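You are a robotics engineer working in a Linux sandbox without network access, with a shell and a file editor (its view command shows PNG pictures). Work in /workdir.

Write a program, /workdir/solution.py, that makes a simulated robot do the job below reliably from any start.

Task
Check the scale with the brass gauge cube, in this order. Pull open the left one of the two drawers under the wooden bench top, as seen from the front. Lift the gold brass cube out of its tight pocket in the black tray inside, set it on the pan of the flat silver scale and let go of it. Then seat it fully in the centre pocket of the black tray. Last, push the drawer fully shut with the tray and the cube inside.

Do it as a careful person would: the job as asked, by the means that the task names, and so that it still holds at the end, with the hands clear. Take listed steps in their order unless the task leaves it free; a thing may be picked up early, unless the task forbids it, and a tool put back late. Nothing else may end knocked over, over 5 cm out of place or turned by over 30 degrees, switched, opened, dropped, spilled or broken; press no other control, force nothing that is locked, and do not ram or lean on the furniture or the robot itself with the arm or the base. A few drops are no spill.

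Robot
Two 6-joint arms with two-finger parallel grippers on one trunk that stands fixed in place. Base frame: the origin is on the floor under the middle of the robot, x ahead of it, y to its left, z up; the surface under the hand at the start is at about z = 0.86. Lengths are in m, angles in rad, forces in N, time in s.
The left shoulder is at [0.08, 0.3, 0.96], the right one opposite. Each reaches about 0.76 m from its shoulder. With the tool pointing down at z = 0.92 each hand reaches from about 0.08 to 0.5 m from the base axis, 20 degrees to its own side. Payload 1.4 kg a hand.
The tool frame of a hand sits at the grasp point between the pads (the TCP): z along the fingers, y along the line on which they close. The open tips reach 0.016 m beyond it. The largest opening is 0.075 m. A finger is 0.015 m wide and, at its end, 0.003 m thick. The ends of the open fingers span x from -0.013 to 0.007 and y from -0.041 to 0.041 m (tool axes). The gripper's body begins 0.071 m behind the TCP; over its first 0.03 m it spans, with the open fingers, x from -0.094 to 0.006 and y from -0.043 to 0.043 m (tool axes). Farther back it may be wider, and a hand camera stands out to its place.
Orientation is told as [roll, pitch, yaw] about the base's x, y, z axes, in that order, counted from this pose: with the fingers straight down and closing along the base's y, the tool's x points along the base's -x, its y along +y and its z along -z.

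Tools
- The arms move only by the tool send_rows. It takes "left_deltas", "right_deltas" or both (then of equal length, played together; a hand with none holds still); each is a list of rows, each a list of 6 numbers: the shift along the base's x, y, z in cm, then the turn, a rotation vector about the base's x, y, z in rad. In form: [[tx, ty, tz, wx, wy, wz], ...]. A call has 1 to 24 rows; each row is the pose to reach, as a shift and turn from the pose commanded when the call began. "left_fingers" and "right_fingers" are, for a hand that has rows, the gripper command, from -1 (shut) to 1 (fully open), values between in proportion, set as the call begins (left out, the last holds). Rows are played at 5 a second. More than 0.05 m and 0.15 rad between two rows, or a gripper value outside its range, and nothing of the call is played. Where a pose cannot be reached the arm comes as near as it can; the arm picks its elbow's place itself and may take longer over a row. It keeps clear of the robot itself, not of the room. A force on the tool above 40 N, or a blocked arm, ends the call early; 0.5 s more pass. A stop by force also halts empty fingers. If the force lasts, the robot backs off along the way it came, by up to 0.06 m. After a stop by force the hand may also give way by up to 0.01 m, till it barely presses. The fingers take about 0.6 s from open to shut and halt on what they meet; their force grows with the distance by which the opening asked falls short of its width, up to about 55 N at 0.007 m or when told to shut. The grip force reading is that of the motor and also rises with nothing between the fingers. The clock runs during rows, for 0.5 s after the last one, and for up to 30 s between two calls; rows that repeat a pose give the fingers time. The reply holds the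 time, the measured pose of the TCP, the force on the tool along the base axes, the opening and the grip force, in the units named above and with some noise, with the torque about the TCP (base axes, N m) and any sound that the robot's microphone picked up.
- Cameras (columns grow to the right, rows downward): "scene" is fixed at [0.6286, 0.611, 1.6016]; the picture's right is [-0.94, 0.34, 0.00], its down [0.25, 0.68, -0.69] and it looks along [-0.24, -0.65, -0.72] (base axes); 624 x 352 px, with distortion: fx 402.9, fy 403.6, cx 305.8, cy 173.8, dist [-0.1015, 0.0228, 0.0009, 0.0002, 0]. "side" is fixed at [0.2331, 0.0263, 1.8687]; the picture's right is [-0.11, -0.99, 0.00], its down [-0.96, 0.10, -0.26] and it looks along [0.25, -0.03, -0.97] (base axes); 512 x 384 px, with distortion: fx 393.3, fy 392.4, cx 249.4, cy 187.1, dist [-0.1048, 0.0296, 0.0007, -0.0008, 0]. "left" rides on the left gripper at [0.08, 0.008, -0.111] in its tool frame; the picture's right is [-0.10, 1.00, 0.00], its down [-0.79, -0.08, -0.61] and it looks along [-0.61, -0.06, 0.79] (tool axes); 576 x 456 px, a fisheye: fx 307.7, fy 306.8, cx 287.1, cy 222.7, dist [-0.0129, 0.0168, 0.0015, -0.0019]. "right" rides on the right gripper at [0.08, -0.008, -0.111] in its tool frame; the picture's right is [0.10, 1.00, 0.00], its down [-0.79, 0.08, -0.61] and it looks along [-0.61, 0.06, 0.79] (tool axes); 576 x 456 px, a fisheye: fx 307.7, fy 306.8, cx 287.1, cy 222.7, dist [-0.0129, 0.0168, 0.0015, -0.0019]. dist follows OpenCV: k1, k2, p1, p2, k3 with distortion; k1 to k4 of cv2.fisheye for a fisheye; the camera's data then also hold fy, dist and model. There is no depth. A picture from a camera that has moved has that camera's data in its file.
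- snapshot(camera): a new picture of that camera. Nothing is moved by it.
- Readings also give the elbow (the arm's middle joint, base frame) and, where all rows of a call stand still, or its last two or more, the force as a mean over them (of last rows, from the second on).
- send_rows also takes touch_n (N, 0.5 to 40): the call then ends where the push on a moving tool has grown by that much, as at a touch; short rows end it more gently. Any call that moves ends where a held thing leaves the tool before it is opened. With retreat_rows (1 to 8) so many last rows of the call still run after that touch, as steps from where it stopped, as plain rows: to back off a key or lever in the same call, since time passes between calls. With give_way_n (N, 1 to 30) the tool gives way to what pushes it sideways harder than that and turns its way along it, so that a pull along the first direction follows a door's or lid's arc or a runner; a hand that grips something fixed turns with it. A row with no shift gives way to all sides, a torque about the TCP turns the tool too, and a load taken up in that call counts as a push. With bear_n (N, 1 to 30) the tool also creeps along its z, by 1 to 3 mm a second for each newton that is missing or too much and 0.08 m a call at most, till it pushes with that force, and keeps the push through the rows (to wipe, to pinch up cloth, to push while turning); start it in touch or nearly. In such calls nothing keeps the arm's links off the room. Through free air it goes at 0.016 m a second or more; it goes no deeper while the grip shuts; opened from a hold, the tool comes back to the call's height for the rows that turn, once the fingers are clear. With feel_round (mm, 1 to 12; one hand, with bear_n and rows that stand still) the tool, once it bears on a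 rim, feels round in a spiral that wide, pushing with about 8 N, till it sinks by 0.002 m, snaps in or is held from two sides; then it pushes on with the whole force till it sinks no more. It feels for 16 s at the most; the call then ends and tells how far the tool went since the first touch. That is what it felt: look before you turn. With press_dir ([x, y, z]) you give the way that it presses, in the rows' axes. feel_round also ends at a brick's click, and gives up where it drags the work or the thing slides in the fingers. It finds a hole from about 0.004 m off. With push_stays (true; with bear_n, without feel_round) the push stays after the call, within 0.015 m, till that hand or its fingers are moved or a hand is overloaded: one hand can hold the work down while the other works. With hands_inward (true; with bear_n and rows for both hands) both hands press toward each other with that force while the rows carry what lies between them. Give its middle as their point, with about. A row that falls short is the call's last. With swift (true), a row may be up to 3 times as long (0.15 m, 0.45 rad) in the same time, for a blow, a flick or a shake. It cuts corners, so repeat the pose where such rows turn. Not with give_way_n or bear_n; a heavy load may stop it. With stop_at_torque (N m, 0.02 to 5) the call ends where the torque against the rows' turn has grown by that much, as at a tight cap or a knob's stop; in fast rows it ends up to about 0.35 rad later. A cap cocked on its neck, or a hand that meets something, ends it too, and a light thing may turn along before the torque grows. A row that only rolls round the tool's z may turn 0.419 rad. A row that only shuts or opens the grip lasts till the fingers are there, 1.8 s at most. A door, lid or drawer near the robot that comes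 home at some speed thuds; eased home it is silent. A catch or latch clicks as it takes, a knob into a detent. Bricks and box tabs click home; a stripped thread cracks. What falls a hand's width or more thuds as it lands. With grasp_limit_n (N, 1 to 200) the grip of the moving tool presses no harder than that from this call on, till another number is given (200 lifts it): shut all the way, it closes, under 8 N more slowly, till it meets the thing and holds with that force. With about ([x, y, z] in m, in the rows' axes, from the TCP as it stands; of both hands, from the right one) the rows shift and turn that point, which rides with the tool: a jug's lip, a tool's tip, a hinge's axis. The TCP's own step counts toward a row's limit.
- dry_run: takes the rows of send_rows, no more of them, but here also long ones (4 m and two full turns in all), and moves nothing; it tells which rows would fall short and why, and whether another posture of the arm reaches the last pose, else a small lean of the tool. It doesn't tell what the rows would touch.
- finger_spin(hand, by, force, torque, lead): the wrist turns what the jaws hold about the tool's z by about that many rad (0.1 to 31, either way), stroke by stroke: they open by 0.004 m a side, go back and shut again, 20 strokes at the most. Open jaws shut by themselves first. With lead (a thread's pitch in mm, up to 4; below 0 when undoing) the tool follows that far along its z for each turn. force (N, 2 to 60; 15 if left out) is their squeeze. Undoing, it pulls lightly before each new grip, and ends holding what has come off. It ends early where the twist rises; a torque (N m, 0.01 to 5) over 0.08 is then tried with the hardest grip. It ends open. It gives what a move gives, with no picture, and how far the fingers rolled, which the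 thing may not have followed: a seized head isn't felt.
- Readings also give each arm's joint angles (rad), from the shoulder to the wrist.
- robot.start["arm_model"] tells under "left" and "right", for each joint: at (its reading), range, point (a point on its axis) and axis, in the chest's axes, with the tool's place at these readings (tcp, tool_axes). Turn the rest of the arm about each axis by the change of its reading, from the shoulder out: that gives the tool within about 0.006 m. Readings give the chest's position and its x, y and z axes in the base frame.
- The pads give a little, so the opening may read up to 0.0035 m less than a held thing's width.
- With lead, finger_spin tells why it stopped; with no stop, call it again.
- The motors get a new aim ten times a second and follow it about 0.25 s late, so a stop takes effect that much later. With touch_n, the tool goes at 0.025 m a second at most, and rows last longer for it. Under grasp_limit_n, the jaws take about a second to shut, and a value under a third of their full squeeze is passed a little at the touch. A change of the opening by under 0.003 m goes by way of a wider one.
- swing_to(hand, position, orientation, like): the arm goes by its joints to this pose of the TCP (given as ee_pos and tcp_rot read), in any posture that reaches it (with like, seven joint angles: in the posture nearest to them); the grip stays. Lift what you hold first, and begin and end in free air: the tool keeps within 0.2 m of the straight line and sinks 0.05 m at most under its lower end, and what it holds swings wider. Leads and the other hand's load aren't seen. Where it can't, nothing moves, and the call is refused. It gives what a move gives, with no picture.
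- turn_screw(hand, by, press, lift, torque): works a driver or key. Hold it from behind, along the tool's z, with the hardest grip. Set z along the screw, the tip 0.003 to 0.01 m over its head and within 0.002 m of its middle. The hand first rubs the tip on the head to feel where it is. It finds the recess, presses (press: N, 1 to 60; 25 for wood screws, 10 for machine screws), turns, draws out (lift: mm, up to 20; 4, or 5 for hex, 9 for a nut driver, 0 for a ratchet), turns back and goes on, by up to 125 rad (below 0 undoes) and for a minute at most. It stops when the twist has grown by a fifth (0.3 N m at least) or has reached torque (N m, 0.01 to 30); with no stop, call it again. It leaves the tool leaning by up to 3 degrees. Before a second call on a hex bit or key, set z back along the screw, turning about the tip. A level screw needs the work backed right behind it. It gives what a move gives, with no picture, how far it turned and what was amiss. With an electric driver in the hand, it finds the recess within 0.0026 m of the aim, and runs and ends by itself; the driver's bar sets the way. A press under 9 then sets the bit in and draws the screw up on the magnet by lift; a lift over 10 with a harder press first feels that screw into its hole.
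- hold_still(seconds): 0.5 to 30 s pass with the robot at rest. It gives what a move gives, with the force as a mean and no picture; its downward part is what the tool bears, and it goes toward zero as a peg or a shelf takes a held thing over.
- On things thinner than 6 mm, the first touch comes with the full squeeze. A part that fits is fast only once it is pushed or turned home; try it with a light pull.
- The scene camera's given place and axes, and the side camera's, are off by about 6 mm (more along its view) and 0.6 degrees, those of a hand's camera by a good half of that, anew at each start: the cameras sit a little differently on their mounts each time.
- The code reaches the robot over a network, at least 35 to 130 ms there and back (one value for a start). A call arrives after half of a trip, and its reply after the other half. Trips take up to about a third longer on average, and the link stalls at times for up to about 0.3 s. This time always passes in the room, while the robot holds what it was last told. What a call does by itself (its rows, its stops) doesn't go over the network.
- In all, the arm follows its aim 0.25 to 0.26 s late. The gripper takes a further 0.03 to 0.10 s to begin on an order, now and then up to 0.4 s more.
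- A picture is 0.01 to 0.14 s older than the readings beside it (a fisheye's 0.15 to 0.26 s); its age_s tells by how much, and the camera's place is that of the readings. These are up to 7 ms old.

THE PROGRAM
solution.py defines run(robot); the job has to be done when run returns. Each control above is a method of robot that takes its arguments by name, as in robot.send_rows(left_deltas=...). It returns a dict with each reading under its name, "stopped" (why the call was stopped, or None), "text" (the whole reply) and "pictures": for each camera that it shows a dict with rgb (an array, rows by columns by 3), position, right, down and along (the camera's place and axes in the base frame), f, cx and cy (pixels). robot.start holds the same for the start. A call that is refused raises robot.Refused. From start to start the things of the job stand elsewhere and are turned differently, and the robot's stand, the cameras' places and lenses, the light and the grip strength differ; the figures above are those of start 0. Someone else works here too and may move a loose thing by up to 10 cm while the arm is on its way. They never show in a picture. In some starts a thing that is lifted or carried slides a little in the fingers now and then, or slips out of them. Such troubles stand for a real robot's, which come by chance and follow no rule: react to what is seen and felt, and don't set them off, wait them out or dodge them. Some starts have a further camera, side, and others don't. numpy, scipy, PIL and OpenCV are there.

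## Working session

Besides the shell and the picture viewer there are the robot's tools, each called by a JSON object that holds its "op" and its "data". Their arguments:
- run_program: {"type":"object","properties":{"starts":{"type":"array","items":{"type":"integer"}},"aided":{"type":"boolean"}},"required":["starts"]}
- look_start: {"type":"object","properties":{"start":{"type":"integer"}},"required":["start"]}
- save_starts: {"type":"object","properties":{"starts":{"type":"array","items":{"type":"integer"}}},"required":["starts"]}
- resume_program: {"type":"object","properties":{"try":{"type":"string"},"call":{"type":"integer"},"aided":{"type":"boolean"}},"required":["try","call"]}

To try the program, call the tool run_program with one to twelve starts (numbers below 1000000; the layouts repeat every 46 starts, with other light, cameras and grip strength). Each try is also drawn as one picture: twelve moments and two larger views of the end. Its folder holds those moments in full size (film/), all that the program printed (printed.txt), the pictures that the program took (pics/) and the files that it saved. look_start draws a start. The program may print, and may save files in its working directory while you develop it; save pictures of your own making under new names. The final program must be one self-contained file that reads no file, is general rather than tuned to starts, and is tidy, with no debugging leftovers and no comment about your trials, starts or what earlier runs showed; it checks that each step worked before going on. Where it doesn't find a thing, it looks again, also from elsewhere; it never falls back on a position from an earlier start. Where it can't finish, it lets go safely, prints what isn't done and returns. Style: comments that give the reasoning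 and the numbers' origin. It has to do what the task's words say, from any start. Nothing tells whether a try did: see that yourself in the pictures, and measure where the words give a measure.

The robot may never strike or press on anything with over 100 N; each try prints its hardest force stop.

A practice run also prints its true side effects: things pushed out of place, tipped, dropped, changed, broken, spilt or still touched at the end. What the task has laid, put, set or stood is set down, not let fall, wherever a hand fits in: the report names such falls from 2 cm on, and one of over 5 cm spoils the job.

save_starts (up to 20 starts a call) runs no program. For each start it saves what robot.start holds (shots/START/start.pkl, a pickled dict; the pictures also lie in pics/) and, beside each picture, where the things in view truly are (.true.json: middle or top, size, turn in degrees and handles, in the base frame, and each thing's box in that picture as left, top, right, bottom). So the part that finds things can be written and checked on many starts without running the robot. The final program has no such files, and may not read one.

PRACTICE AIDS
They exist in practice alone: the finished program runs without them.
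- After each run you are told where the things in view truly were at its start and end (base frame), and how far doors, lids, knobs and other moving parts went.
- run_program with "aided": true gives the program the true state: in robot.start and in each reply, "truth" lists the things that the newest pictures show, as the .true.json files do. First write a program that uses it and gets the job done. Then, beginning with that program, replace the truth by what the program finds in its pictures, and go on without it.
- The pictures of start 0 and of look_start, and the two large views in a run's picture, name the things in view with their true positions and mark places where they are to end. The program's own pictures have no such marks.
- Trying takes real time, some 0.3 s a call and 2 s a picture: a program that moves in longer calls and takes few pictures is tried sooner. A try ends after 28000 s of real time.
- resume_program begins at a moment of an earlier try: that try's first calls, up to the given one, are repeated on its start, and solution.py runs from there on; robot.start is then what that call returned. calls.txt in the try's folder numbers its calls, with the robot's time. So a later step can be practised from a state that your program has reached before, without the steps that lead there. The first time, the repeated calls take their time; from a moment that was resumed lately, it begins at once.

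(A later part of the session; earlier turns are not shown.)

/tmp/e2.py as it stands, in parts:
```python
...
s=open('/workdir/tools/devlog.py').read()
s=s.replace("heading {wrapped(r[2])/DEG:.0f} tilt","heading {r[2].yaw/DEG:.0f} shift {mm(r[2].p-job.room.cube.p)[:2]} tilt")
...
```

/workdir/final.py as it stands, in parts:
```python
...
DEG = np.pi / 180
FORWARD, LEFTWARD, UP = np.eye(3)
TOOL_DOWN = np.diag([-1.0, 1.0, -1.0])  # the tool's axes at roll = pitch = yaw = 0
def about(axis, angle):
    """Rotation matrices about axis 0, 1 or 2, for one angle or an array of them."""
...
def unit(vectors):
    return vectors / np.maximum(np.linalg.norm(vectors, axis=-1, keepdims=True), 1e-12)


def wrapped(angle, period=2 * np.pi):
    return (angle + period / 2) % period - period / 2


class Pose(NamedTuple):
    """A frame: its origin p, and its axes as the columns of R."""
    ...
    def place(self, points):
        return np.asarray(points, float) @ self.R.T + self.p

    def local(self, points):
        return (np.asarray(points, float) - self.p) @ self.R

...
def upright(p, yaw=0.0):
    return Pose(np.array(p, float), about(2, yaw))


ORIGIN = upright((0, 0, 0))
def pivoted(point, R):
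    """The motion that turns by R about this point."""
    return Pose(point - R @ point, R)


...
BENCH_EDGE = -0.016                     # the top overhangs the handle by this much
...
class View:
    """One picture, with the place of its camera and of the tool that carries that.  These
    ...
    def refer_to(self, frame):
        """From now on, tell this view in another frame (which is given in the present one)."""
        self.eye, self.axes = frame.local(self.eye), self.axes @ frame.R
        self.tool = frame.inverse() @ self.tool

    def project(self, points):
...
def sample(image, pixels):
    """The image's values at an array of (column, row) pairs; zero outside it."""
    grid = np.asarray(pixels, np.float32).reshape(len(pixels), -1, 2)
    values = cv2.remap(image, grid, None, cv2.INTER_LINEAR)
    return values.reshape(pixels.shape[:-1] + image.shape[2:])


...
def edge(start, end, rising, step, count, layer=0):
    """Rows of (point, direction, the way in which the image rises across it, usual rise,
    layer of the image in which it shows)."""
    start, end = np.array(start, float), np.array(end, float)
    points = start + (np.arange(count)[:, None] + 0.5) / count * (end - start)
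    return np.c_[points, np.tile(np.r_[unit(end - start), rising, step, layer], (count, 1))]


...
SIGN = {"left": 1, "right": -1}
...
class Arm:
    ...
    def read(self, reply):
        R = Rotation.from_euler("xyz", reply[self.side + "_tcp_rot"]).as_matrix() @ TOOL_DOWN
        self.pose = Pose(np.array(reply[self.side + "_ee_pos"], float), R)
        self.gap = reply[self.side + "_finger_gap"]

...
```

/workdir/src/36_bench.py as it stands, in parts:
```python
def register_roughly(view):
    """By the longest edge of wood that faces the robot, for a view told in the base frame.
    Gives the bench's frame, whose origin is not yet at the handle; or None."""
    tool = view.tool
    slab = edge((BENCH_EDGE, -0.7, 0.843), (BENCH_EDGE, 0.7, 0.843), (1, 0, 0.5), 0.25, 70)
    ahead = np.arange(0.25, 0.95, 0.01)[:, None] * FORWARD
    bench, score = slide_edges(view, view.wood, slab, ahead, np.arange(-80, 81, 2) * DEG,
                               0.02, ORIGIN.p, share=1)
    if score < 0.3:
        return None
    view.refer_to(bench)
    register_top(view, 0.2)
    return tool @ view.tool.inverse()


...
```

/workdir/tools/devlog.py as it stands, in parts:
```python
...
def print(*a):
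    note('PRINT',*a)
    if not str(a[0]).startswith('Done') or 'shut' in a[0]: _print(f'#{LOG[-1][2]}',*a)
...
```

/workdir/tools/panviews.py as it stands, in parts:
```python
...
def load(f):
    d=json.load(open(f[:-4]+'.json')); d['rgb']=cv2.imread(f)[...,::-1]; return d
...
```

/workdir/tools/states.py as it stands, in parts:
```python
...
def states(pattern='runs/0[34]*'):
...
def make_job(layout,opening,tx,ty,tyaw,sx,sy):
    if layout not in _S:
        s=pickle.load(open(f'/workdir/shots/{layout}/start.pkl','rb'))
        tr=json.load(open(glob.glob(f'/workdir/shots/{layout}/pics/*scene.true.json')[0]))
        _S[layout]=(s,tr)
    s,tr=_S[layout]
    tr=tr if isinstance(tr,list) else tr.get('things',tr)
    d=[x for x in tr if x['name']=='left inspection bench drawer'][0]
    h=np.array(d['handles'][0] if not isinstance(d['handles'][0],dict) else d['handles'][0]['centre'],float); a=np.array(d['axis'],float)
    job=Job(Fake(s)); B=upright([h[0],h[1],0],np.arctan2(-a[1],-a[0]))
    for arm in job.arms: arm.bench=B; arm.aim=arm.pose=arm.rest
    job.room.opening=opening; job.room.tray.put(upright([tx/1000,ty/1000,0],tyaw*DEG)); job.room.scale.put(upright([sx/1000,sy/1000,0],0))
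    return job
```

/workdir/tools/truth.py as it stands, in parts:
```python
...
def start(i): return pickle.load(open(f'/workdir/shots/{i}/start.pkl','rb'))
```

{"op": "run_program", "data": {"starts": [1124,1125,1127,1129,1133,1134]}}

```text
start 1124: the program ran to its end; ended at 311 s after 198 calls; force stops 0; side effects: none; picture: runs/066_start1124/film.png
truly, at the start (base frame, m): left inspection bench drawer middle [0.851, -0.237, 0.737], slid to 0.0 (shut 0.0, open 0.445); parts scale pan top [0.684, -0.331, 0.878], turned -135.0 degrees; parts scale tare button middle [0.572, -0.296, 0.879], slid to -0.0 (shut 0.0, open 0.002); hand brush middle [0.318, -0.573, 0.899], turned -132.0 degrees; parts scale middle [0.672, -0.318, 0.869], turned -135.0 degrees
truly, at the end (base frame, m): left inspection bench drawer middle [0.851, -0.237, 0.737], slid to -0.0 (shut 0.0, open 0.445); parts scale pan top [0.684, -0.331, 0.878], turned -135.0 degrees; hand brush middle [0.318, -0.573, 0.899], turned -132.0 degrees; parts scale tare button middle [0.572, -0.296, 0.879], slid to -0.0 (shut 0.0, open 0.002)
truly, parts that move: left inspection bench drawer slides from 0 (shut) to 445 (open) mm: 0 at the start, 0 to 413.4 on the way, -0 at the end; parts scale tare button slides from 0 (shut) to 2 (open) mm: -0 at the start, -0 to -0 on the way, -0 at the end; press ram slides from 0 (shut) to 38 (open) mm: -0 at the start, -0 to -0 on the way, -0 at the end; press lever turns from 0 (shut) to 90 (open) degrees: -0 at the start, -0 to -0 on the way, -0 at the end
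false hint 1 true [ 0.407 -0.407  0.   ] -45
Setback: the fingers missed the handle.
false hint 1 true [ 0.406 -0.406  0.   ] -45
Setback: the fingers missed the handle.
false hint 1 true [ 0.406 -0.406  0.   ] -45
Setback: the fingers missed the handle.
false hint 1 true [ 0.406 -0.406  0.   ] -45
Done: open the left drawer.
Done: set the cube on the scale.
Done: seat the cube in the centre pocket.
Done: shut the drawer.

start 1125: the program ran to its end; ended at 118 s after 79 calls; force stops 6, the hardest at 65 N; side effects: none; picture: runs/066_start1125/film.png
truly, at the start (base frame, m): left inspection bench drawer middle [0.819, -0.016, 0.737], slid to 0.0 (shut 0.0, open 0.445); parts scale pan top [0.768, -0.2, 0.878], turned -90.0 degrees; parts scale tare button middle [0.664, -0.255, 0.879], slid to -0.0 (shut 0.0, open 0.002)
truly, at the end (base frame, m): left inspection bench drawer middle [0.819, -0.016, 0.737], slid to 0.0 (shut 0.0, open 0.445); parts scale pan top [0.803, -0.219, 0.878], turned -106.0 degrees
truly, parts that move: left inspection bench drawer slides from 0 (shut) to 445 (open) mm: 0 at the start, 0 to 0 on the way, 0 at the end; parts scale tare button slides from 0 (shut) to 2 (open) mm: -0 at the start, -0 to -0 on the way, -0 at the end; press ram slides from 0 (shut) to 38 (open) mm: -0 at the start, -0 to -0 on the way, -0 at the end; press lever turns from 0 (shut) to 90 (open) degrees: -0 at the start, -0 to -0 on the way, -0 at the end
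false hint 2 true [0.628 0.    0.   ] 0
hand rough (array([ 0.72,  0.16, -0.  ]), 13)
Setback: the right arm was stopped on its way.
false hint 2 true [0.628 0.    0.   ] 0
hand rough (array([ 0.72,  0.16, -0.  ]), 13)
Setback: the right arm was stopped on its way.
false hint 2 true [ 0.558 -0.01   0.   ] -1
hand rough (array([ 0.722,  0.164, -0.   ]), 13)
Setback: the handle does not show.
false hint 2 true [0.628 0.    0.   ] 0
hand rough (array([ 0.722,  0.16 , -0.   ]), 13)
Setback: the right arm was stopped on its way.
false hint 2 true [0.628 0.    0.   ] 0
hand rough (array([ 0.722,  0.16 , -0.   ]), 13)
Setback: the right arm was stopped on its way.
Not done, since the right arm was stopped on its way: open the left drawer; set the cube on the scale; seat the cube in the centre pocket; shut the drawer.

start 1127: the program ran to its end; ended at 215 s after 121 calls; force stops 0; side effects: none; picture: runs/066_start1127/film.png
truly, at the start (base frame, m): left inspection bench drawer middle [0.78, -0.167, 0.737], slid to 0.0 (shut 0.0, open 0.445); parts scale pan top [0.614, -0.26, 0.878], turned -135.0 degrees; hand brush middle [0.247, -0.502, 0.899], turned -132.0 degrees; inspection card middle [0.467, -0.636, 0.86], turned -131.0 degrees; right inspection bench drawer middle [0.28, -0.667, 0.737], slid to 0.0 (shut 0.0, open 0.445); parts scale tare button middle [0.501, -0.226, 0.879], slid to -0.0 (shut 0.0, open 0.002); reject dish middle [0.396, -0.792, 0.881], turned -135.0 degrees; microfibre cloth middle [0.06, -0.812, 0.863]; parts scale middle [0.601, -0.247, 0.869], turned -135.0 degrees
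truly, at the end (base frame, m): left inspection bench drawer middle [0.78, -0.167, 0.737], slid to -0.0 (shut 0.0, open 0.445); brass cube middle [0.626, -0.287, 0.727], turned -134.0 degrees; parts scale pan top [0.614, -0.26, 0.878], turned -135.0 degrees; black sample tray middle centre pocket top [0.626, -0.288, 0.715], turned -134.0 degrees; hand brush middle [0.247, -0.502, 0.899], turned -132.0 degrees; inspection card middle [0.467, -0.636, 0.86], turned -131.0 degrees; parts scale tare button middle [0.501, -0.226, 0.879], slid to -0.0 (shut 0.0, open 0.002); right inspection bench drawer middle [0.28, -0.667, 0.737], slid to 0.0 (shut 0.0, open 0.445)
truly, parts that move: left inspection bench drawer slides from 0 (shut) to 445 (open) mm: 0 at the start, 0 to 290.6 on the way, -0 at the end; right inspection bench drawer slides from 0 (shut) to 445 (open) mm: 0 at the start, 0 to 0 on the way, 0 at the end; parts scale tare button slides from 0 (shut) to 2 (open) mm: -0 at the start, -0 to -0 on the way, -0 at the end; press ram slides from 0 (shut) to 38 (open) mm: -0 at the start, -0 to -0 on the way, -0 at the end; press lever turns from 0 (shut) to 90 (open) degrees: -0 at the start, -0 to -0 on the way, -0 at the end
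false hint 2 true [ 0.339 -0.316  0.   ] -43
hand rough (array([ 0.295, -0.305, -0.   ]), -46)
Done: open the left drawer.
Done: set the cube on the scale.
Done: seat the cube in the centre pocket.
Done: shut the drawer.

start 1129: the program ran to its end; ended at 107 s after 64 calls; force stops 4, the hardest at 45 N; side effects: none; picture: runs/066_start1129/film.png
truly, at the start (base frame, m): left inspection bench drawer middle [0.851, -0.167, 0.737], slid to 0.0 (shut 0.0, open 0.445); parts scale pan top [0.684, -0.26, 0.878], turned -135.0 degrees; parts scale tare button middle [0.572, -0.226, 0.879], slid to -0.0 (shut 0.0, open 0.002); hand brush middle [0.318, -0.502, 0.899], turned -132.0 degrees; parts scale middle [0.672, -0.247, 0.869], turned -135.0 degrees; inspection card middle [0.537, -0.636, 0.86], turned -131.0 degrees; right inspection bench drawer middle [0.35, -0.667, 0.737], slid to 0.0 (shut 0.0, open 0.445)
truly, at the end (base frame, m): left inspection bench drawer middle [0.851, -0.167, 0.737], slid to 0.0 (shut 0.0, open 0.445); parts scale pan top [0.689, -0.265, 0.878], turned -139.0 degrees; hand brush middle [0.318, -0.502, 0.899], turned -132.0 degrees; inspection card middle [0.537, -0.636, 0.86], turned -131.0 degrees
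truly, parts that move: left inspection bench drawer slides from 0 (shut) to 445 (open) mm: 0 at the start, 0 to 0 on the way, 0 at the end; parts scale tare button slides from 0 (shut) to 2 (open) mm: -0 at the start, -0 to -0 on the way, -0 at the end; right inspection bench drawer slides from 0 (shut) to 445 (open) mm: 0 at the start, 0 to 0 on the way, 0 at the end; press ram slides from 0 (shut) to 38 (open) mm: -0 at the start, -0 to -0 on the way, -0 at the end; press lever turns from 0 (shut) to 90 (open) degrees: -0 at the start, -0 to -0 on the way, -0 at the end; spray cleaner trigger turns from 0 (shut) to 20 (open) degrees: -0 at the start, -0 to -0 on the way, -0 at the end
false hint 2 true [ 0.349 -0.361  0.   ] -46
hand rough (array([ 0.423, -0.446, -0.   ]), -47)
Setback: the handle is out of reach.
false hint 2 true [ 0.354 -0.354  0.   ] -45
hand rough (array([ 0.423, -0.446, -0.   ]), -46)
Setback: the handle is out of reach.
false hint 2 true [ 0.347 -0.366  0.   ] -46
Setback: the right arm was stopped on its way.
false hint 2 true [ 0.841 -0.179  0.   ] -12
Setback: the handle is out of reach.
false hint 2 true [ 0.36  -0.347  0.   ] -44
hand rough (array([ 0.429, -0.443, -0.   ]), -46)
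Setback: the fingers missed the handle.
Not done, since the fingers missed the handle: open the left drawer; set the cube on the scale; seat the cube in the centre pocket; shut the drawer.

start 1133: the program ran to its end; ended at 237 s after 141 calls; force stops 0; side effects: none; picture: runs/066_start1133/film.png
truly, at the start (base frame, m): left inspection bench drawer middle [0.78, -0.237, 0.737], slid to 0.0 (shut 0.0, open 0.445); parts scale pan top [0.614, -0.331, 0.878], turned -135.0 degrees; parts scale tare button middle [0.501, -0.296, 0.879], slid to -0.0 (shut 0.0, open 0.002); parts scale middle [0.601, -0.318, 0.869], turned -135.0 degrees; hand brush middle [0.247, -0.573, 0.899], turned -132.0 degrees
truly, at the end (base frame, m): left inspection bench drawer middle [0.78, -0.237, 0.737], slid to -0.0 (shut 0.0, open 0.445); parts scale pan top [0.614, -0.331, 0.878], turned -135.0 degrees; hand brush middle [0.247, -0.573, 0.899], turned -132.0 degrees; parts scale tare button middle [0.501, -0.296, 0.879], slid to -0.0 (shut 0.0, open 0.002); inspection card middle [0.467, -0.707, 0.86], turned -131.0 degrees; parts scale middle [0.601, -0.318, 0.869], turned -135.0 degrees
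truly, parts that move: left inspection bench drawer slides from 0 (shut) to 445 (open) mm: 0 at the start, 0 to 379.9 on the way, -0 at the end; parts scale tare button slides from 0 (shut) to 2 (open) mm: -0 at the start, -0 to -0 on the way, -0 at the end; press ram slides from 0 (shut) to 38 (open) mm: -0 at the start, -0 to -0 on the way, -0 at the end; press lever turns from 0 (shut) to 90 (open) degrees: -0 at the start, -0 to -0 on the way, -0 at the end
false hint 2 true [ 0.379 -0.379  0.   ] -45
hand rough (array([ 0.382, -0.329, -0.   ]), -41)
Done: open the left drawer.
Done: set the cube on the scale.
Done: seat the cube in the centre pocket.
Done: shut the drawer.

start 1134: the program ran to its end; ended at 65 s after 48 calls; force stops 0; side effects: none; picture: runs/066_start1134/film.png
truly, at the start (base frame, m): left inspection bench drawer middle [0.78, -0.167, 0.737], slid to 0.0 (shut 0.0, open 0.445); parts scale pan top [0.614, -0.26, 0.878], turned -135.0 degrees; parts scale tare button middle [0.501, -0.226, 0.879], slid to -0.0 (shut 0.0, open 0.002); parts scale middle [0.601, -0.247, 0.869], turned -135.0 degrees; hand brush middle [0.247, -0.502, 0.899], turned -132.0 degrees; inspection card middle [0.467, -0.636, 0.86], turned -131.0 degrees; right inspection bench drawer middle [0.28, -0.667, 0.737], slid to 0.0 (shut 0.0, open 0.445); blue cube tray middle [0.771, -0.064, 0.865], turned -135.0 degrees
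truly, at the end (base frame, m): left inspection bench drawer middle [0.78, -0.167, 0.737], slid to 0.0 (shut 0.0, open 0.445); parts scale pan top [0.614, -0.26, 0.878], turned -135.0 degrees; hand brush middle [0.247, -0.502, 0.899], turned -132.0 degrees; inspection card middle [0.467, -0.636, 0.86], turned -131.0 degrees; parts scale tare button middle [0.501, -0.226, 0.879], slid to -0.0 (shut 0.0, open 0.002); right inspection bench drawer middle [0.28, -0.667, 0.737], slid to 0.0 (shut 0.0, open 0.445); reject dish middle [0.396, -0.792, 0.881], turned -135.0 degrees
truly, parts that move: left inspection bench drawer slides from 0 (shut) to 445 (open) mm: 0 at the start, 0 to 0 on the way, 0 at the end; parts scale tare button slides from 0 (shut) to 2 (open) mm: -0 at the start, -0 to -0 on the way, -0 at the end; right inspection bench drawer slides from 0 (shut) to 445 (open) mm: 0 at the start, 0 to 0 on the way, 0 at the end
false hint 2 true [ 0.32  -0.331  0.   ] -46
Setback: the handle is out of reach.
false hint 2 true [ 0.32  -0.331  0.   ] -46
Setback: the handle is out of reach.
false hint 2 true [ 0.32  -0.331  0.   ] -46
Setback: the handle is out of reach.
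false hint 2 true [ 0.32  -0.331  0.   ] -46
Setback: the handle is out of reach.
false hint 2 true [ 0.32  -0.331  0.   ] -46
Setback: the handle is out of reach.
Not done, since the handle is out of reach: open the left drawer; set the cube on the scale; seat the cube in the centre pocket; shut the drawer.
```

```bash
cd /workdir && cp solution_final_v16.py solution.py; sed -n 1,36p src/50_room.py; sed -n 1,30p src/20_world.py; grep -n "^SHIFTS" src/*.py; sed -n 18,110p src/60_motion.py
```

```text
# ---------------------------------------------------------------------------
# Obstacles
# ---------------------------------------------------------------------------

# Boxes as (low corner, high corner).  The robot's own: shoulder beam, column and mast.
BEAM_FRONT = 0.167
TRUNK = [((-0.07, -0.425, 0.81), (BEAM_FRONT, 0.425, 0.89)),
         ((-0.07, -0.07, 0), (0.07, 0.07, 0.81)), ((-0.06, -0.03, 0.89), (0.0, 0.03, 2.0))]
# The bench: its top, what is under it, the second drawer's handle, and the tall
# instruments along its back.
BENCH = [((BENCH_EDGE, -1.2, SLAB_BOTTOM), (0.8, BENCH_LEFT_END, BENCH_TOP)),
         ((PANEL_FRONT, -1.2, 0), (0.8, BENCH_LEFT_END, SLAB_BOTTOM)),
         ((-0.006, -0.78, 0.745), (PANEL_FRONT, -0.64, 0.77)),
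         ((0.28, -1.2, BENCH_TOP), (0.8, BENCH_LEFT_END, 1.4))]
DRAWER = [((PANEL_FRONT, -0.35, PANEL_BOTTOM), (PANEL_BACK, 0.35, PANEL_TOP)),
          ((PANEL_BACK, -0.34, PANEL_BOTTOM), (0.55, -DRAWER_HALF_WIDTH, WALL_TOP)),
          ((PANEL_BACK, DRAWER_HALF_WIDTH, PANEL_BOTTOM), (0.55, 0.34, WALL_TOP)),
          ((PANEL_BACK, -0.34, PANEL_BOTTOM), (0.55, 0.34, DRAWER_FLOOR))]
HANDLE = [((-0.006, -0.07, 0.745), (PANEL_FRONT, 0.07, 0.77))]
# The tray is as high as the cubes in it, and the scale as its button.
TRAY = [((-TRAY_SIDE / 2, -TRAY_SIDE / 2, -TRAY_THICKNESS),
         (TRAY_SIDE / 2, TRAY_SIDE / 2, CUBE - POCKET_DEPTH))]
SCALE = [((-SCALE_SIZE[0] / 2, -SCALE_SIZE[1] / 2, BENCH_TOP - SCALE_TOP),
          (SCALE_SIZE[0] / 2, SCALE_SIZE[1] / 2, 0.003))]


def distance(points, boxes):
    """From each point to the nearest box; negative inside one."""
    nearest = np.inf
    for low, high in boxes:
        x, y, z = (np.maximum(a - points[..., i], points[..., i] - b)
                   for i, (a, b) in enumerate(zip(low, high)))
        outside = np.sqrt(np.maximum(x, 0) ** 2 + np.maximum(y, 0) ** 2 + np.maximum(z, 0) ** 2)
        nearest = np.minimum(nearest, outside + np.minimum(np.maximum(np.maximum(x, y), z), 0))
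    return nearest

# ---------------------------------------------------------------------------
# Measured sizes of the things (m).  Where they stand is always found in the pictures.
# ---------------------------------------------------------------------------

# The bench's frame lies on the floor under the middle of the shut left handle:
# x runs into the bench, y to the left as seen from the front.
BENCH_TOP, SLAB_BOTTOM = 0.86, 0.825
BENCH_EDGE = -0.016                     # the top overhangs the handle by this much
BENCH_LEFT_END = 0.446
HANDLE_HEIGHT, HANDLE_LENGTH = 0.758, 0.128
PANEL_FRONT, PANEL_BACK = 0.037, 0.055  # the two faces of the drawer's front panel
PANEL_BOTTOM, PANEL_TOP = 0.70, 0.815
RAIL_FRONT, RAIL_BOTTOM = 0.067, 0.68   # the frame's rail under the drawers
DRAWER_HALF_WIDTH = 0.33                # to the inner faces of its side walls
DRAWER_FLOOR, WALL_TOP = 0.707, 0.795
DRAWER_TRAVEL = 0.445

CUBE, CUBE_ROUNDING = 0.025, 0.001
CUBE_DARK_RIM = 0.0003                  # so much of its rounded edges does not show as gold
# The tray's frame lies in the middle of its top face; it has 3 x 3 pockets.
TRAY_SIDE, TRAY_THICKNESS = 0.136, 0.011
POCKET_PITCH, POCKET_SIDE, POCKET_DEPTH = 0.042, 0.028, 0.003
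TRAY_TOP = DRAWER_FLOOR + TRAY_THICKNESS
# The scale's frame lies in the middle of its top face, with x away from the display.
SCALE_SIZE, SCALE_TOP, SCALE_PLATE = (0.22, 0.17), 0.878, 0.004
PAN_MIDDLE, PAN_SIZE = np.array([0.018, 0.0, 0.0]), np.array([0.146, 0.14])

src/35_finding.py:94:SHIFTS = np.arange(-0.04, 0.041, 0.002)[:, None]

class Arm:
    """One arm.  Its pose and aim, and the goals of its moves, are in terms of its readings.
    The tool truly lies some millimetres and some degrees off those: the first is taken up
    in where this arm places the bench, and the second in its lean."""

    def __init__(self, robot, side, room):
        self.robot, self.side, self.room = robot, side, room
        self.bench = upright((2, 0, 0))  # out of reach, until it is found
        self.lean = np.eye(3)
        self.clicks = 0
        self.read(robot.start)
        self.aim = self.pose
        picture = robot.start["pictures"][side]
        self.mount = self.camera_pose(picture).inverse() @ self.pose
        # Folded up at its own side, it is out of the other arm's way.
        self.rest = Pose(np.array([0.24, 0.44 * SIGN[side], 1.1]),
                         pointing(0.65 * SIGN[side], 35 * DEG))
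        self.random = np.random.default_rng(0)
        room.arms.append(self)

    @staticmethod
    def camera_pose(picture):
        axes = np.array([picture[name] for name in ("right", "down", "along")], float)
        return Pose(np.array(picture["position"], float), turn(turn_vector(axes.T)))

    def read(self, reply):
        R = Rotation.from_euler("xyz", reply[self.side + "_tcp_rot"]).as_matrix() @ TOOL_DOWN
        self.pose = Pose(np.array(reply[self.side + "_ee_pos"], float), R)
        self.gap = reply[self.side + "_finger_gap"]

    @property
    def joints(self):
        return joints_for(self.side, *self.pose)[0]

    @property
    def other(self):
        return next(arm for arm in self.room.arms if arm is not self)

    def bounds(self):
        middles, radii = balls(self.side, self.joints, self.gap, self.lean)
        return (middles - radii[:, None]).min(0), (middles + radii[:, None]).max(0)

    @property
    def tool(self):
        """The tool's true pose in the bench's frame."""
        return Pose(self.bench.local(self.pose.p), (self.lean @ self.bench.R).T @ self.pose.R)

    def reading(self, tool):
        """What the readings say when the tool has this pose in the bench's frame."""
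        return Pose(self.bench.place(tool.p), self.lean @ self.bench.R @ tool.R)

    def adopt(self, tool):
        """Take the tool to have this pose in the bench's frame just now."""
        self.bench = self.bench.shifted(self.pose.p - self.bench.place(tool.p))
        self.lean = self.pose.R @ (self.bench.R @ tool.R).T

    def look(self):
        """A picture from the hand, told in the bench's frame."""
        time.sleep(0.4)  # a picture is up to 0.26 s old, and the arm has only just stopped
        picture = self.robot.snapshot(camera=self.side)["pictures"][self.side]
        self.pose = self.camera_pose(picture) @ self.mount
        view = View(picture, self.pose, self.gap)
        view.refer_to(self.pose @ self.tool.inverse())
        return view

    def within_reach(self, pose):
        joints, room = joints_for(self.side, *pose)
        if room > 0.02:
            return pose
        straighter = max(JOINT_LOW[2] + 0.02 - joints[2], 0)
        joints = joints - straighter / 2 * np.array([0, 1, 0, 1, 0, 0])
        return Pose(*chain(self.side, np.clip(joints, JOINT_LOW + 0.02, JOINT_HIGH - 0.02))[:2])

    def follow(self, poses, gap=None, **options):
        """Play poses, five a second.  Tells whether the arm got through them."""
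        if gap is not None:
            options[self.side + "_fingers"] = float(np.clip(2 * gap / FULL_GAP - 1, -1, 1))
        for first in range(0, len(poses), 24):
            part = poses[first:first + 24]
            rows = [np.r_[100 * (p - self.aim.p), turn_vector(R @ self.aim.R.T)].tolist()
                    for p, R in part]
            try:
                reply = self.robot.send_rows(**{self.side + "_deltas": rows}, **options)
            except self.robot.Refused as refusal:
                raise Trouble(f"a move was refused ({refusal})") from None
            self.read(reply)
            self.clicks += "click" in reply["text"]
            if reply["stopped"] or "out of reach" in reply["text"]:
                self.aim = self.pose  # the command now lies about where the tool got to
                return False
            self.aim = part[-1]
        return True
```

```bash
cd /workdir && cat > /tmp/t_h.py <<'EOF'
exec(open('/workdir/tools/states.py').read())
src=open('/workdir/src/36_bench.py').read()
SC=[0]
exec(src.replace('    if score < 0.3:','    SC[0]=score\n    if score < 0.3:'))
Bs={l:make_job(l,0.4,-200,0,0,130,-190).arms[0].bench for l in range(46)}
def normal(front,eye):
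    p=front.place([BENCH_EDGE,0,0.843]); return unit(np.cross(front.R[:,1],p-eye))
rows=[]
for d in sorted(glob.glob('/workdir/shots/*')):
    n=int(os.path.basename(d)); s=pickle.load(open(d+'/start.pkl','rb')); B=Bs[n%46]
    for sd in SIGN:
        tool=Pose(np.array(s[sd+'_ee_pos']),Rotation.from_euler('xyz',s[sd+'_tcp_rot']).as_matrix()@TOOL_DOWN)
        v=View(s['pictures'][sd],tool,0.075); eye=v.eye.copy()
        f=register_roughly(v)
        if f is None: rows.append((n,sd,-B.local(eye)[0],SC[0],99,99,9,tool.p)); continue
        ang=np.arccos(np.clip(normal(f,eye)@normal(B,eye),-1,1))/DEG
        rows.append((n,sd,-B.local(eye)[0],SC[0],ang,wrapped(f.yaw-B.yaw)/DEG,B.local(eye)[0]-f.local(eye)[0],tool.p))
rows.sort(key=lambda r:-r[4])
for r in rows[:25]: print('%d %s d %.2f score %.2f angle %.1f yaw err %.1f x err %.3f %s'%r)
a=np.array([r[2:7] for r in rows])
for lo,hi in ((-1,.1),(.1,.2),(.2,.3),(.3,.4),(.4,1)):
    b=a[(a[:,0]>lo)&(a[:,0]<=hi)]
    if len(b): print(lo,hi,len(b),'score min %.2f'%b[:,1].min(),'angle',np.percentile(b[:,2],[50,90,100]).round(1),'yaw',np.percentile(abs(b[:,3]),[50,90,100]).round(1),'x',np.percentile(abs(b[:,4]),[50,90,100]).round(3))
print(sorted(set((r[1],*r[7].round(1)) for r in rows)))
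EOF
python3 /tmp/t_h.py
```

```text
0 left d 0.52 score 0.14 angle 99.0 yaw err 99.0 x err 9.000 [0.3992 0.2992 0.886 ]
0 right d 0.08 score 0.14 angle 99.0 yaw err 99.0 x err 9.000 [ 0.3976 -0.2996  0.8848]
10 right d 0.31 score 0.27 angle 99.0 yaw err 99.0 x err 9.000 [ 0.3986 -0.3008  0.8845]
11 right d 0.31 score 0.21 angle 99.0 yaw err 99.0 x err 9.000 [ 0.3969 -0.3006  0.8848]
12 left d 0.52 score 0.24 angle 99.0 yaw err 99.0 x err 9.000 [0.3962 0.2998 0.8876]
12 right d 0.08 score 0.12 angle 99.0 yaw err 99.0 x err 9.000 [ 0.3958 -0.303   0.8853]
14 left d 0.47 score 0.21 angle 99.0 yaw err 99.0 x err 9.000 [0.2819 0.1801 1.033 ]
15 left d 0.58 score 0.18 angle 99.0 yaw err 99.0 x err 9.000 [0.3066 0.3024 1.0309]
15 right d 0.32 score 0.28 angle 99.0 yaw err 99.0 x err 9.000 [ 0.2417 -0.1247  1.0335]
16 right d 0.31 score 0.26 angle 99.0 yaw err 99.0 x err 9.000 [ 0.397  -0.3     0.8844]
18 left d 0.44 score 0.30 angle 99.0 yaw err 99.0 x err 9.000 [0.2488 0.1146 1.0329]
2 left d 0.63 score 0.25 angle 99.0 yaw err 99.0 x err 9.000 [0.3053 0.2998 1.0333]
2 right d 0.23 score 0.29 angle 99.0 yaw err 99.0 x err 9.000 [ 0.2936 -0.2633  1.034 ]
20 left d 0.63 score 0.20 angle 99.0 yaw err 99.0 x err 9.000 [0.3065 0.3013 1.0336]
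20 right d 0.12 score 0.26 angle 99.0 yaw err 99.0 x err 9.000 [ 0.2278 -0.4942  1.036 ]
2024 left d 0.58 score 0.24 angle 99.0 yaw err 99.0 x err 9.000 [0.3093 0.3    1.0328]
2024 right d 0.32 score 0.30 angle 99.0 yaw err 99.0 x err 9.000 [ 0.2394 -0.1297  1.0338]
2026 left d 0.63 score 0.23 angle 99.0 yaw err 99.0 x err 9.000 [0.3052 0.2991 1.0329]
2026 right d 0.13 score 0.27 angle 99.0 yaw err 99.0 x err 9.000 [ 0.1946 -0.5158  1.0339]
2028 left d 0.58 score 0.29 angle 99.0 yaw err 99.0 x err 9.000 [0.3056 0.2989 1.0327]
2028 right d 0.07 score 0.29 angle 99.0 yaw err 99.0 x err 9.000 [ 0.2438 -0.48    1.0323]
2031 right d 0.36 score 0.28 angle 99.0 yaw err 99.0 x err 9.000 [ 0.3974 -0.3008  0.8844]
2033 left d 0.59 score 0.26 angle 99.0 yaw err 99.0 x err 9.000 [0.3061 0.3005 1.0328]
2033 right d 0.25 score 0.29 angle 99.0 yaw err 99.0 x err 9.000 [ 0.2845 -0.1737  1.0329]
2035 right d 0.31 score 0.24 angle 99.0 yaw err 99.0 x err 9.000 [ 0.3973 -0.3001  0.8846]
-1 0.1 16 score min 0.12 angle [99. 99. 99.] yaw [99. 99. 99.] x [9. 9. 9.]
0.1 0.2 4 score min 0.20 angle [99. 99. 99.] yaw [99. 99. 99.] x [9. 9. 9.]
0.2 0.3 7 score min 0.27 angle [99. 99. 99.] yaw [99. 99. 99.] x [9. 9. 9.]
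0.3 0.4 28 score min 0.18 angle [99. 99. 99.] yaw [99. 99. 99.] x [9. 9. 9.]
0.4 1 105 score min 0.13 angle [28.4 99.  99. ] yaw [ 3.5 99.  99. ] x [0.299 9.    9.   ]
[('left', np.float64(0.2), np.float64(0.1), np.float64(1.0)), ('left', np.float64(0.3), np.float64(0.0), np.float64(1.0)), ('left', np.float64(0.3), np.float64(0.1), np.float64(1.0)), ('left', np.float64(0.3), np.float64(0.2), np.float64(1.0)), ('left', np.float64(0.3), np.float64(0.3), np.float64(1.0)), ('left', np.float64(0.4), np.float64(0.3), np.float64(0.9)), ('right', np.float64(0.2), np.float64(-0.5), np.float64(1.0)), ('right', np.float64(0.2), np.float64(-0.1), np.float64(1.0)), ('right', np.float64(0.3), np.float64(-0.3), np.float64(0.9)), ('right', np.float64(0.3), np.float64(-0.3), np.float64(1.0)), ('right', np.float64(0.3), np.float64(-0.2), np.float64(1.0)), ('right', np.float64(0.3), np.float64(-0.1), np.float64(1.0)), ('right', np.float64(0.4), np.float64(-0.3), np.float64(0.9)), ('right', np.float64(0.5), np.float64(-0.3), np.float64(0.9))]
```

```bash
cd /workdir && sed -i "s/exec(src.replace('    if score/exec(src.replace('share=1','share=float(sys.argv[1])').replace('    if score/; s/rows\[:25\]/[r for r in rows if r[2]<0.4][:8]/; /^print(sorted(set/d" /tmp/t_h.py && python3 /tmp/t_h.py 0.33 && python3 /tmp/t_h.py 0.2
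```

```text
52 left d 0.36 score 0.70 angle 33.5 yaw err 0.0 x err -0.246 [0.3986 0.298  0.8849]
2039 right d 0.15 score 0.40 angle 29.7 yaw err 11.0 x err -0.098 [ 0.3065 -0.3021  0.8845]
2034 right d 0.31 score 0.77 angle 28.6 yaw err -24.0 x err -0.175 [ 0.3979 -0.3027  0.8847]
15 right d 0.32 score 0.84 angle 24.1 yaw err -1.5 x err -0.186 [ 0.2417 -0.1247  1.0335]
0 right d 0.08 score 0.38 angle 24.0 yaw err 25.0 x err -0.018 [ 0.3976 -0.2996  0.8848]
42 right d 0.32 score 0.81 angle 23.9 yaw err 4.0 x err -0.184 [ 0.2441 -0.1234  1.0329]
12 right d 0.08 score 0.36 angle 23.9 yaw err 25.0 x err -0.016 [ 0.3958 -0.303   0.8853]
55 right d 0.32 score 0.86 angle 23.7 yaw err 3.5 x err -0.185 [ 0.2481 -0.111   1.0328]
-1 0.1 16 score min 0.31 angle [13.  23.4 24. ] yaw [ 3.5 24.  25. ] x [0.018 0.108 0.117]
0.1 0.2 4 score min 0.40 angle [ 5.6 23.6 29.7] yaw [ 1.5  8.3 11. ] x [0.034 0.086 0.098]
0.2 0.3 7 score min 0.82 angle [17.9 19.7 21.2] yaw [1.  3.4 4. ] x [0.125 0.141 0.151]
0.3 0.4 28 score min 0.54 angle [ 8.4 24.  33.5] yaw [ 3.8 14.6 24. ] x [0.091 0.216 0.264]
0.4 1 105 score min 0.39 angle [ 6.5 28.5 43.1] yaw [ 3.5 17.4 69. ] x [0.054 0.318 0.409]
52 left d 0.36 score 0.79 angle 33.5 yaw err 0.0 x err -0.246 [0.3986 0.298  0.8849]
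2039 right d 0.15 score 0.56 angle 25.9 yaw err -1.5 x err -0.092 [ 0.3065 -0.3021  0.8845]
15 right d 0.32 score 1.00 angle 24.3 yaw err -1.5 x err -0.187 [ 0.2417 -0.1247  1.0335]
9 right d 0.32 score 1.00 angle 23.5 yaw err 3.0 x err -0.183 [ 0.2476 -0.1164  1.0336]
2036 right d 0.31 score 1.00 angle 23.3 yaw err 1.0 x err -0.180 [ 0.2376 -0.1352  1.0334]
2024 right d 0.32 score 1.00 angle 21.8 yaw err -0.5 x err -0.171 [ 0.2394 -0.1297  1.0338]
29 right d 0.18 score 1.00 angle 16.1 yaw err 0.5 x err -0.098 [ 0.3011 -0.2544  1.0336]
58 right d 0.08 score 0.57 angle 15.5 yaw err -0.5 x err -0.045 [ 0.3957 -0.3029  0.8854]
-1 0.1 16 score min 0.51 angle [ 4.3 13.5 15.5] yaw [2.  4.3 7. ] x [0.009 0.04  0.045]
0.1 0.2 4 score min 0.56 angle [11.6 23.  25.9] yaw [1.  1.9 2. ] x [0.066 0.096 0.098]
0.2 0.3 7 score min 1.00 angle [1.1 2.5 2.8] yaw [1.5 3.2 3.5] x [0.003 0.009 0.013]
0.3 0.4 28 score min 0.79 angle [ 3.4 23.3 33.5] yaw [ 3.   6.  11.5] x [0.033 0.205 0.283]
0.4 1 105 score min 0.57 angle [ 6.9 17.6 42.9] yaw [ 8. 18. 59.] x [0.06  0.269 0.409]
```

```bash
cd /workdir && cat > /tmp/t_r5.py <<'EOF'
exec(open('/workdir/tools/states.py').read())
items=pickle.load(open('/tmp/scenes.pkl','rb'))
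yaws=np.arange(-80,81,2)*DEG; ahead=np.arange(0.25,0.95,0.01); xs=np.arange(0.0,1.8,0.01); ys=np.linspace(-.69,.69,70)
out=[]
for name,pic,(p,R) in items:
    v=View(pic); W=[];F=[];PW=[];PF=[]
    G=np.stack(np.broadcast_arrays(xs[:,None],ys,0.86),-1)
    wood=np.float32(np.tanh((v.warmth-0.08)/0.03))
    for yaw in yaws:
        px=v.project(upright((0,0,0),yaw).place(G)); f=sample(v.free,px); W.append((sample(wood,px)*f).mean(-1)); F.append(f.mean(-1))
    out.append((np.array(W),np.array(F)))
pickle.dump(out,open('/tmp/scenes3.pkl','wb'))
EOF
python3 /tmp/t_r5.py; cat > /tmp/t_r6.py <<'EOF'
import pickle,numpy as np
DEG=np.pi/180
out=pickle.load(open('/tmp/scenes2.pkl','rb')); A=pickle.load(open('/tmp/scenes3.pkl','rb'))
yaws=np.arange(-80,81,2)*DEG; ahead=np.arange(0.25,0.95,0.01)
for depth,w in ((10,0),(10,.5),(10,1),(20,.5),(20,1),(30,1),(50,1),(70,1)):
    rows=[]
    for (name,D,S,yaw,d),(W,F) in zip(out,A):
        D=np.float32(D);S=np.float32(S)
        sc=(np.tanh(D/.25)*S).mean(-1)
        ar=np.stack([W[:,25+j:25+j+depth].mean(1) for j in range(len(ahead))],1)
        sc=sc+w*ar/2
        near=(abs(yaws-yaw)<10*DEG)[:,None]&(abs(ahead-d)<0.08)[None]
        i,j=np.unravel_index(np.argmax(np.where(~near,sc,-9)),sc.shape)
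        a,b=np.unravel_index(np.argmax(np.where(near,sc,-9)),sc.shape)
        rows.append((sc[near].max()-sc[i,j],name,sc[near].max(),(yaws[a]-yaw)/DEG,ahead[b]-d,(yaws[i]-yaw)/DEG,ahead[j]-d,S[i,j].sum()))
    rows.sort(); print(depth,w)
    for r in rows[:4]: print('  margin %.3f %s true %.2f at (%.0f, %.2f) rival at (%.0f, %.2f) seen %d'%r)
EOF
python3 /tmp/t_r6.py
```

```text
10 0
  margin 0.083 064_start1134 true 0.67 at (1, -0.02) rival at (-9, 0.34) seen 70
  margin 0.084 064_start1133 true 0.71 at (-1, -0.01) rival at (-3, -0.17) seen 70
  margin 0.089 shot26 true 0.55 at (-4, -0.01) rival at (-18, 0.17) seen 70
  margin 0.096 064_start1127 true 0.52 at (7, 0.02) rival at (19, 0.03) seen 70
10 0.5
  margin -0.052 062_start1104 true 0.88 at (1, 0.02) rival at (3, 0.29) seen 70
  margin -0.041 shot32 true 0.50 at (1, -0.03) rival at (17, 0.36) seen 69
  margin -0.031 064_start1127 true 0.54 at (7, 0.02) rival at (15, 0.31) seen 70
  margin -0.015 shot26 true 0.56 at (-4, -0.01) rival at (-18, 0.17) seen 70
10 1
  margin -0.246 shot32 true 0.45 at (1, -0.03) rival at (17, 0.36) seen 69
  margin -0.218 062_start1104 true 0.91 at (1, 0.01) rival at (5, 0.29) seen 70
  margin -0.190 064_start1127 true 0.57 at (7, 0.02) rival at (15, 0.31) seen 70
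  margin -0.150 shot12 true 0.84 at (1, -0.01) rival at (3, 0.26) seen 70
20 0.5
  margin -0.046 shot32 true 0.45 at (1, -0.03) rival at (17, 0.36) seen 69
  margin -0.045 062_start1104 true 0.84 at (1, 0.02) rival at (3, 0.29) seen 70
  margin -0.016 shot26 true 0.56 at (-8, 0.03) rival at (-18, 0.17) seen 70
  margin 0.003 shot12 true 0.77 at (1, 0.01) rival at (3, 0.26) seen 70
20 1
  margin -0.257 shot32 true 0.37 at (1, -0.03) rival at (17, 0.36) seen 69
  margin -0.201 062_start1104 true 0.82 at (1, 0.02) rival at (3, 0.29) seen 70
  margin -0.187 shot2036 true 0.60 at (1, -0.01) rival at (15, 0.37) seen 70
  margin -0.169 shot12 true 0.73 at (1, 0.01) rival at (3, 0.26) seen 70
30 1
  margin -0.145 062_start1104 true 0.85 at (1, 0.02) rival at (3, 0.29) seen 70
  margin -0.123 shot32 true 0.43 at (9, 0.06) rival at (43, -0.01) seen 57
  margin -0.110 shot2036 true 0.61 at (1, 0.01) rival at (15, 0.36) seen 70
  margin -0.043 shot12 true 0.83 at (1, 0.01) rival at (3, 0.26) seen 70
50 1
  margin -0.017 shot32 true 0.52 at (1, -0.03) rival at (43, -0.01) seen 57
  margin 0.006 shot26 true 0.61 at (-8, 0.03) rival at (-18, 0.17) seen 70
  margin 0.031 064_start1127 true 0.69 at (7, 0.02) rival at (17, 0.03) seen 70
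  margin 0.061 062_start1104 true 0.95 at (1, 0.02) rival at (3, 0.29) seen 70
70 1
  margin 0.043 064_start1132 true 0.63 at (-2, -0.02) rival at (-12, -0.08) seen 70
  margin 0.050 shot32 true 0.56 at (1, -0.03) rival at (43, -0.01) seen 57
  margin 0.069 064_start1127 true 0.61 at (7, 0.02) rival at (17, 0.02) seen 70
  margin 0.073 shot26 true 0.58 at (-8, 0.03) rival at (-18, 0.17) seen 70
```

```bash
cd /workdir && cat > /tmp/t_s.py <<'EOF'
exec(open('/workdir/tools/states.py').read())
items=pickle.load(open('/tmp/scenes.pkl','rb'))
xs=np.arange(-0.02,0.2,0.005); zs=np.arange(0.1,0.45,0.005); ys=np.linspace(-1,.3,40)
G=np.stack(np.broadcast_arrays(xs[:,None,None],ys,zs[:,None]),-1); tot=0; n=0
for name,pic,(p,R) in items:
    v=View(pic); v.refer_to(Pose(p,R))
    hi,lo=(v.project(G+s*0.015*FORWARD) for s in (1,-1)); f=sample(v.free,hi)*sample(v.free,lo)
    tot=tot+(np.tanh((sample(v.wood,hi)-sample(v.wood,lo))/.5)*f).sum(-1); n=n+f.sum(-1)
m=tot/n; i,j=np.unravel_index(np.argmax(m),m.shape); print(xs[i],zs[j],m.max())
EOF
python3 /tmp/t_s.py
```

```text
0.04000000000000001 0.2500000000000001 0.6724692
```

```bash
cd /workdir && cat > /tmp/t_r7.py <<'EOF'
exec(open('/workdir/tools/states.py').read())
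items=pickle.load(open('/tmp/scenes.pkl','rb'))
yaws=np.arange(-80,81,2)*DEG; ahead=np.arange(0.25,0.95,0.01)
def maps(v):
    res=[]
    for e in (edge((BENCH_EDGE, -0.7, 0.843), (BENCH_EDGE, 0.7, 0.843), (1, 0, 0.5), 0.25, 70),edge((0.04, -0.7, 0.25), (0.04, 0.7, 0.25), (3, 0, 0), 0.25, 70)):
        D=[];S=[]
        for yaw in yaws:
            frame=pivoted(ORIGIN.p,about(2,yaw)); points=e[:,:3]+(ahead[:,None]*FORWARD)[:,None]
            high,low=(v.project(frame.place(points+sg*0.02*e[:,6:9])) for sg in (1,-1))
            s=sample(v.free,high)*sample(v.free,low); S.append(s.sum(-1)); D.append((s*np.tanh((sample(v.wood,high)-sample(v.wood,low))/.25)).sum(-1))
        res.append((np.array(D),np.array(S)))
    return res
out=[]
for name,pic,(p,R) in items:
    B=Pose(p,R); out.append((name,maps(View(pic)),B.yaw,-B.local([0,0,0])[0]))
pickle.dump(out,open('/tmp/scenes4.pkl','wb'))
EOF
python3 /tmp/t_r7.py; cat > /tmp/t_r8.py <<'EOF'
import pickle,numpy as np
DEG=np.pi/180
out=pickle.load(open('/tmp/scenes4.pkl','rb'))
yaws=np.arange(-80,81,2)*DEG; ahead=np.arange(0.25,0.95,0.01)
for w,den in ((0,1),(.3,1),(.5,1),(1,1),(.3,1/3),(.5,1/3),(1,1/3),(.5,.5)):
    rows=[]
    for name,((D,S),(D2,S2)),yaw,d in out:
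        sc=(D+w*D2)/np.maximum(S+w*S2,70*(1+w)*den)
        near=(abs(yaws-yaw)<10*DEG)[:,None]&(abs(ahead-d)<0.08)[None]
        i,j=np.unravel_index(np.argmax(np.where(~near,sc,-9)),sc.shape)
        a,b=np.unravel_index(np.argmax(np.where(near,sc,-9)),sc.shape)
        rows.append((sc[near].max()-sc[i,j],name,sc[near].max(),(yaws[a]-yaw)/DEG,ahead[b]-d,(yaws[i]-yaw)/DEG,ahead[j]-d,S[i,j].sum()))
    rows.sort(); print(w,den,'min true %.2f'%min(r[2] for r in rows),'yaw err max %.0f'%max(abs(r[3]) for r in rows),'x %.2f'%max(abs(r[4]) for r in rows))
    for r in rows[:4]: print('  margin %.3f %s true %.2f at (%.0f, %.2f) rival at (%.0f, %.2f) seen %d'%r)
EOF
python3 /tmp/t_r8.py
```

```text
0 1 min true 0.52 yaw err max 7 x 0.06
  margin 0.083 064_start1134 true 0.67 at (1, -0.02) rival at (-9, 0.34) seen 70
  margin 0.084 064_start1133 true 0.71 at (-1, -0.01) rival at (-3, -0.17) seen 70
  margin 0.089 shot26 true 0.55 at (-4, -0.01) rival at (-18, 0.17) seen 70
  margin 0.096 064_start1127 true 0.52 at (7, 0.02) rival at (19, 0.03) seen 70
0.3 1 min true 0.50 yaw err max 7 x 0.06
  margin 0.122 064_start1125 true 0.53 at (0, 0.00) rival at (-10, -0.03) seen 51
  margin 0.131 064_start1127 true 0.50 at (-1, -0.06) rival at (-7, -0.09) seen 70
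  margin 0.133 057_start1079 true 0.54 at (2, -0.01) rival at (-10, -0.05) seen 51
  margin 0.170 062_start1106 true 0.63 at (1, 0.00) rival at (-9, -0.09) seen 48
0.5 1 min true 0.48 yaw err max 5 x 0.06
  margin 0.096 064_start1125 true 0.51 at (2, 0.00) rival at (-10, -0.03) seen 51
  margin 0.107 057_start1079 true 0.53 at (2, -0.01) rival at (-10, -0.05) seen 51
  margin 0.124 062_start1110 true 0.48 at (0, -0.01) rival at (-2, -0.28) seen 70
  margin 0.125 057_start1084 true 0.52 at (0, -0.01) rival at (8, 0.23) seen 66
1 1 min true 0.35 yaw err max 5 x 0.06
  margin -0.167 062_start1110 true 0.35 at (-2, 0.01) rival at (-2, -0.28) seen 70
  margin -0.108 058_start1096 true 0.42 at (0, -0.01) rival at (0, -0.34) seen 70
  margin 0.003 shot41 true 0.39 at (2, -0.02) rival at (2, -0.38) seen 65
  margin 0.011 057_start1084 true 0.47 at (0, -0.01) rival at (8, 0.23) seen 66
0.3 0.3333333333333333 min true 0.52 yaw err max 7 x 0.06
  margin 0.066 061_start1068 true 0.67 at (-2, -0.03) rival at (-60, -0.06) seen 27
  margin 0.073 064_start1129 true 0.62 at (1, -0.05) rival at (121, 0.25) seen 19
  margin 0.092 064_start1125 true 0.67 at (0, 0.00) rival at (-10, -0.03) seen 51
  margin 0.096 064_start1127 true 0.52 at (-1, -0.06) rival at (79, 0.46) seen 30
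0.5 0.3333333333333333 min true 0.54 yaw err max 5 x 0.06
  margin 0.042 061_start1068 true 0.64 at (-2, -0.03) rival at (-58, -0.04) seen 28
  margin 0.056 064_start1125 true 0.66 at (0, 0.00) rival at (-12, -0.03) seen 50
  margin 0.063 057_start1079 true 0.68 at (0, 0.00) rival at (-10, -0.05) seen 51
  margin 0.118 064_start1129 true 0.59 at (1, -0.06) rival at (121, 0.25) seen 19
1 0.3333333333333333 min true 0.40 yaw err max 5 x 0.06
  margin -0.112 062_start1110 true 0.40 at (-2, 0.01) rival at (-2, -0.28) seen 70
  margin -0.035 064_start1125 true 0.65 at (0, 0.00) rival at (-12, -0.03) seen 50
  margin 0.001 057_start1079 true 0.67 at (0, -0.01) rival at (-10, -0.05) seen 51
  margin 0.003 058_start1096 true 0.53 at (0, -0.01) rival at (2, -0.32) seen 70
0.5 0.5 min true 0.54 yaw err max 5 x 0.06
  margin 0.056 064_start1125 true 0.66 at (0, 0.00) rival at (-12, -0.03) seen 50
  margin 0.063 057_start1079 true 0.68 at (0, 0.00) rival at (-10, -0.05) seen 51
  margin 0.121 062_start1110 true 0.54 at (-2, 0.01) rival at (8, 0.22) seen 56
  margin 0.132 shot2027 true 0.70 at (0, 0.00) rival at (-10, -0.03) seen 51
```

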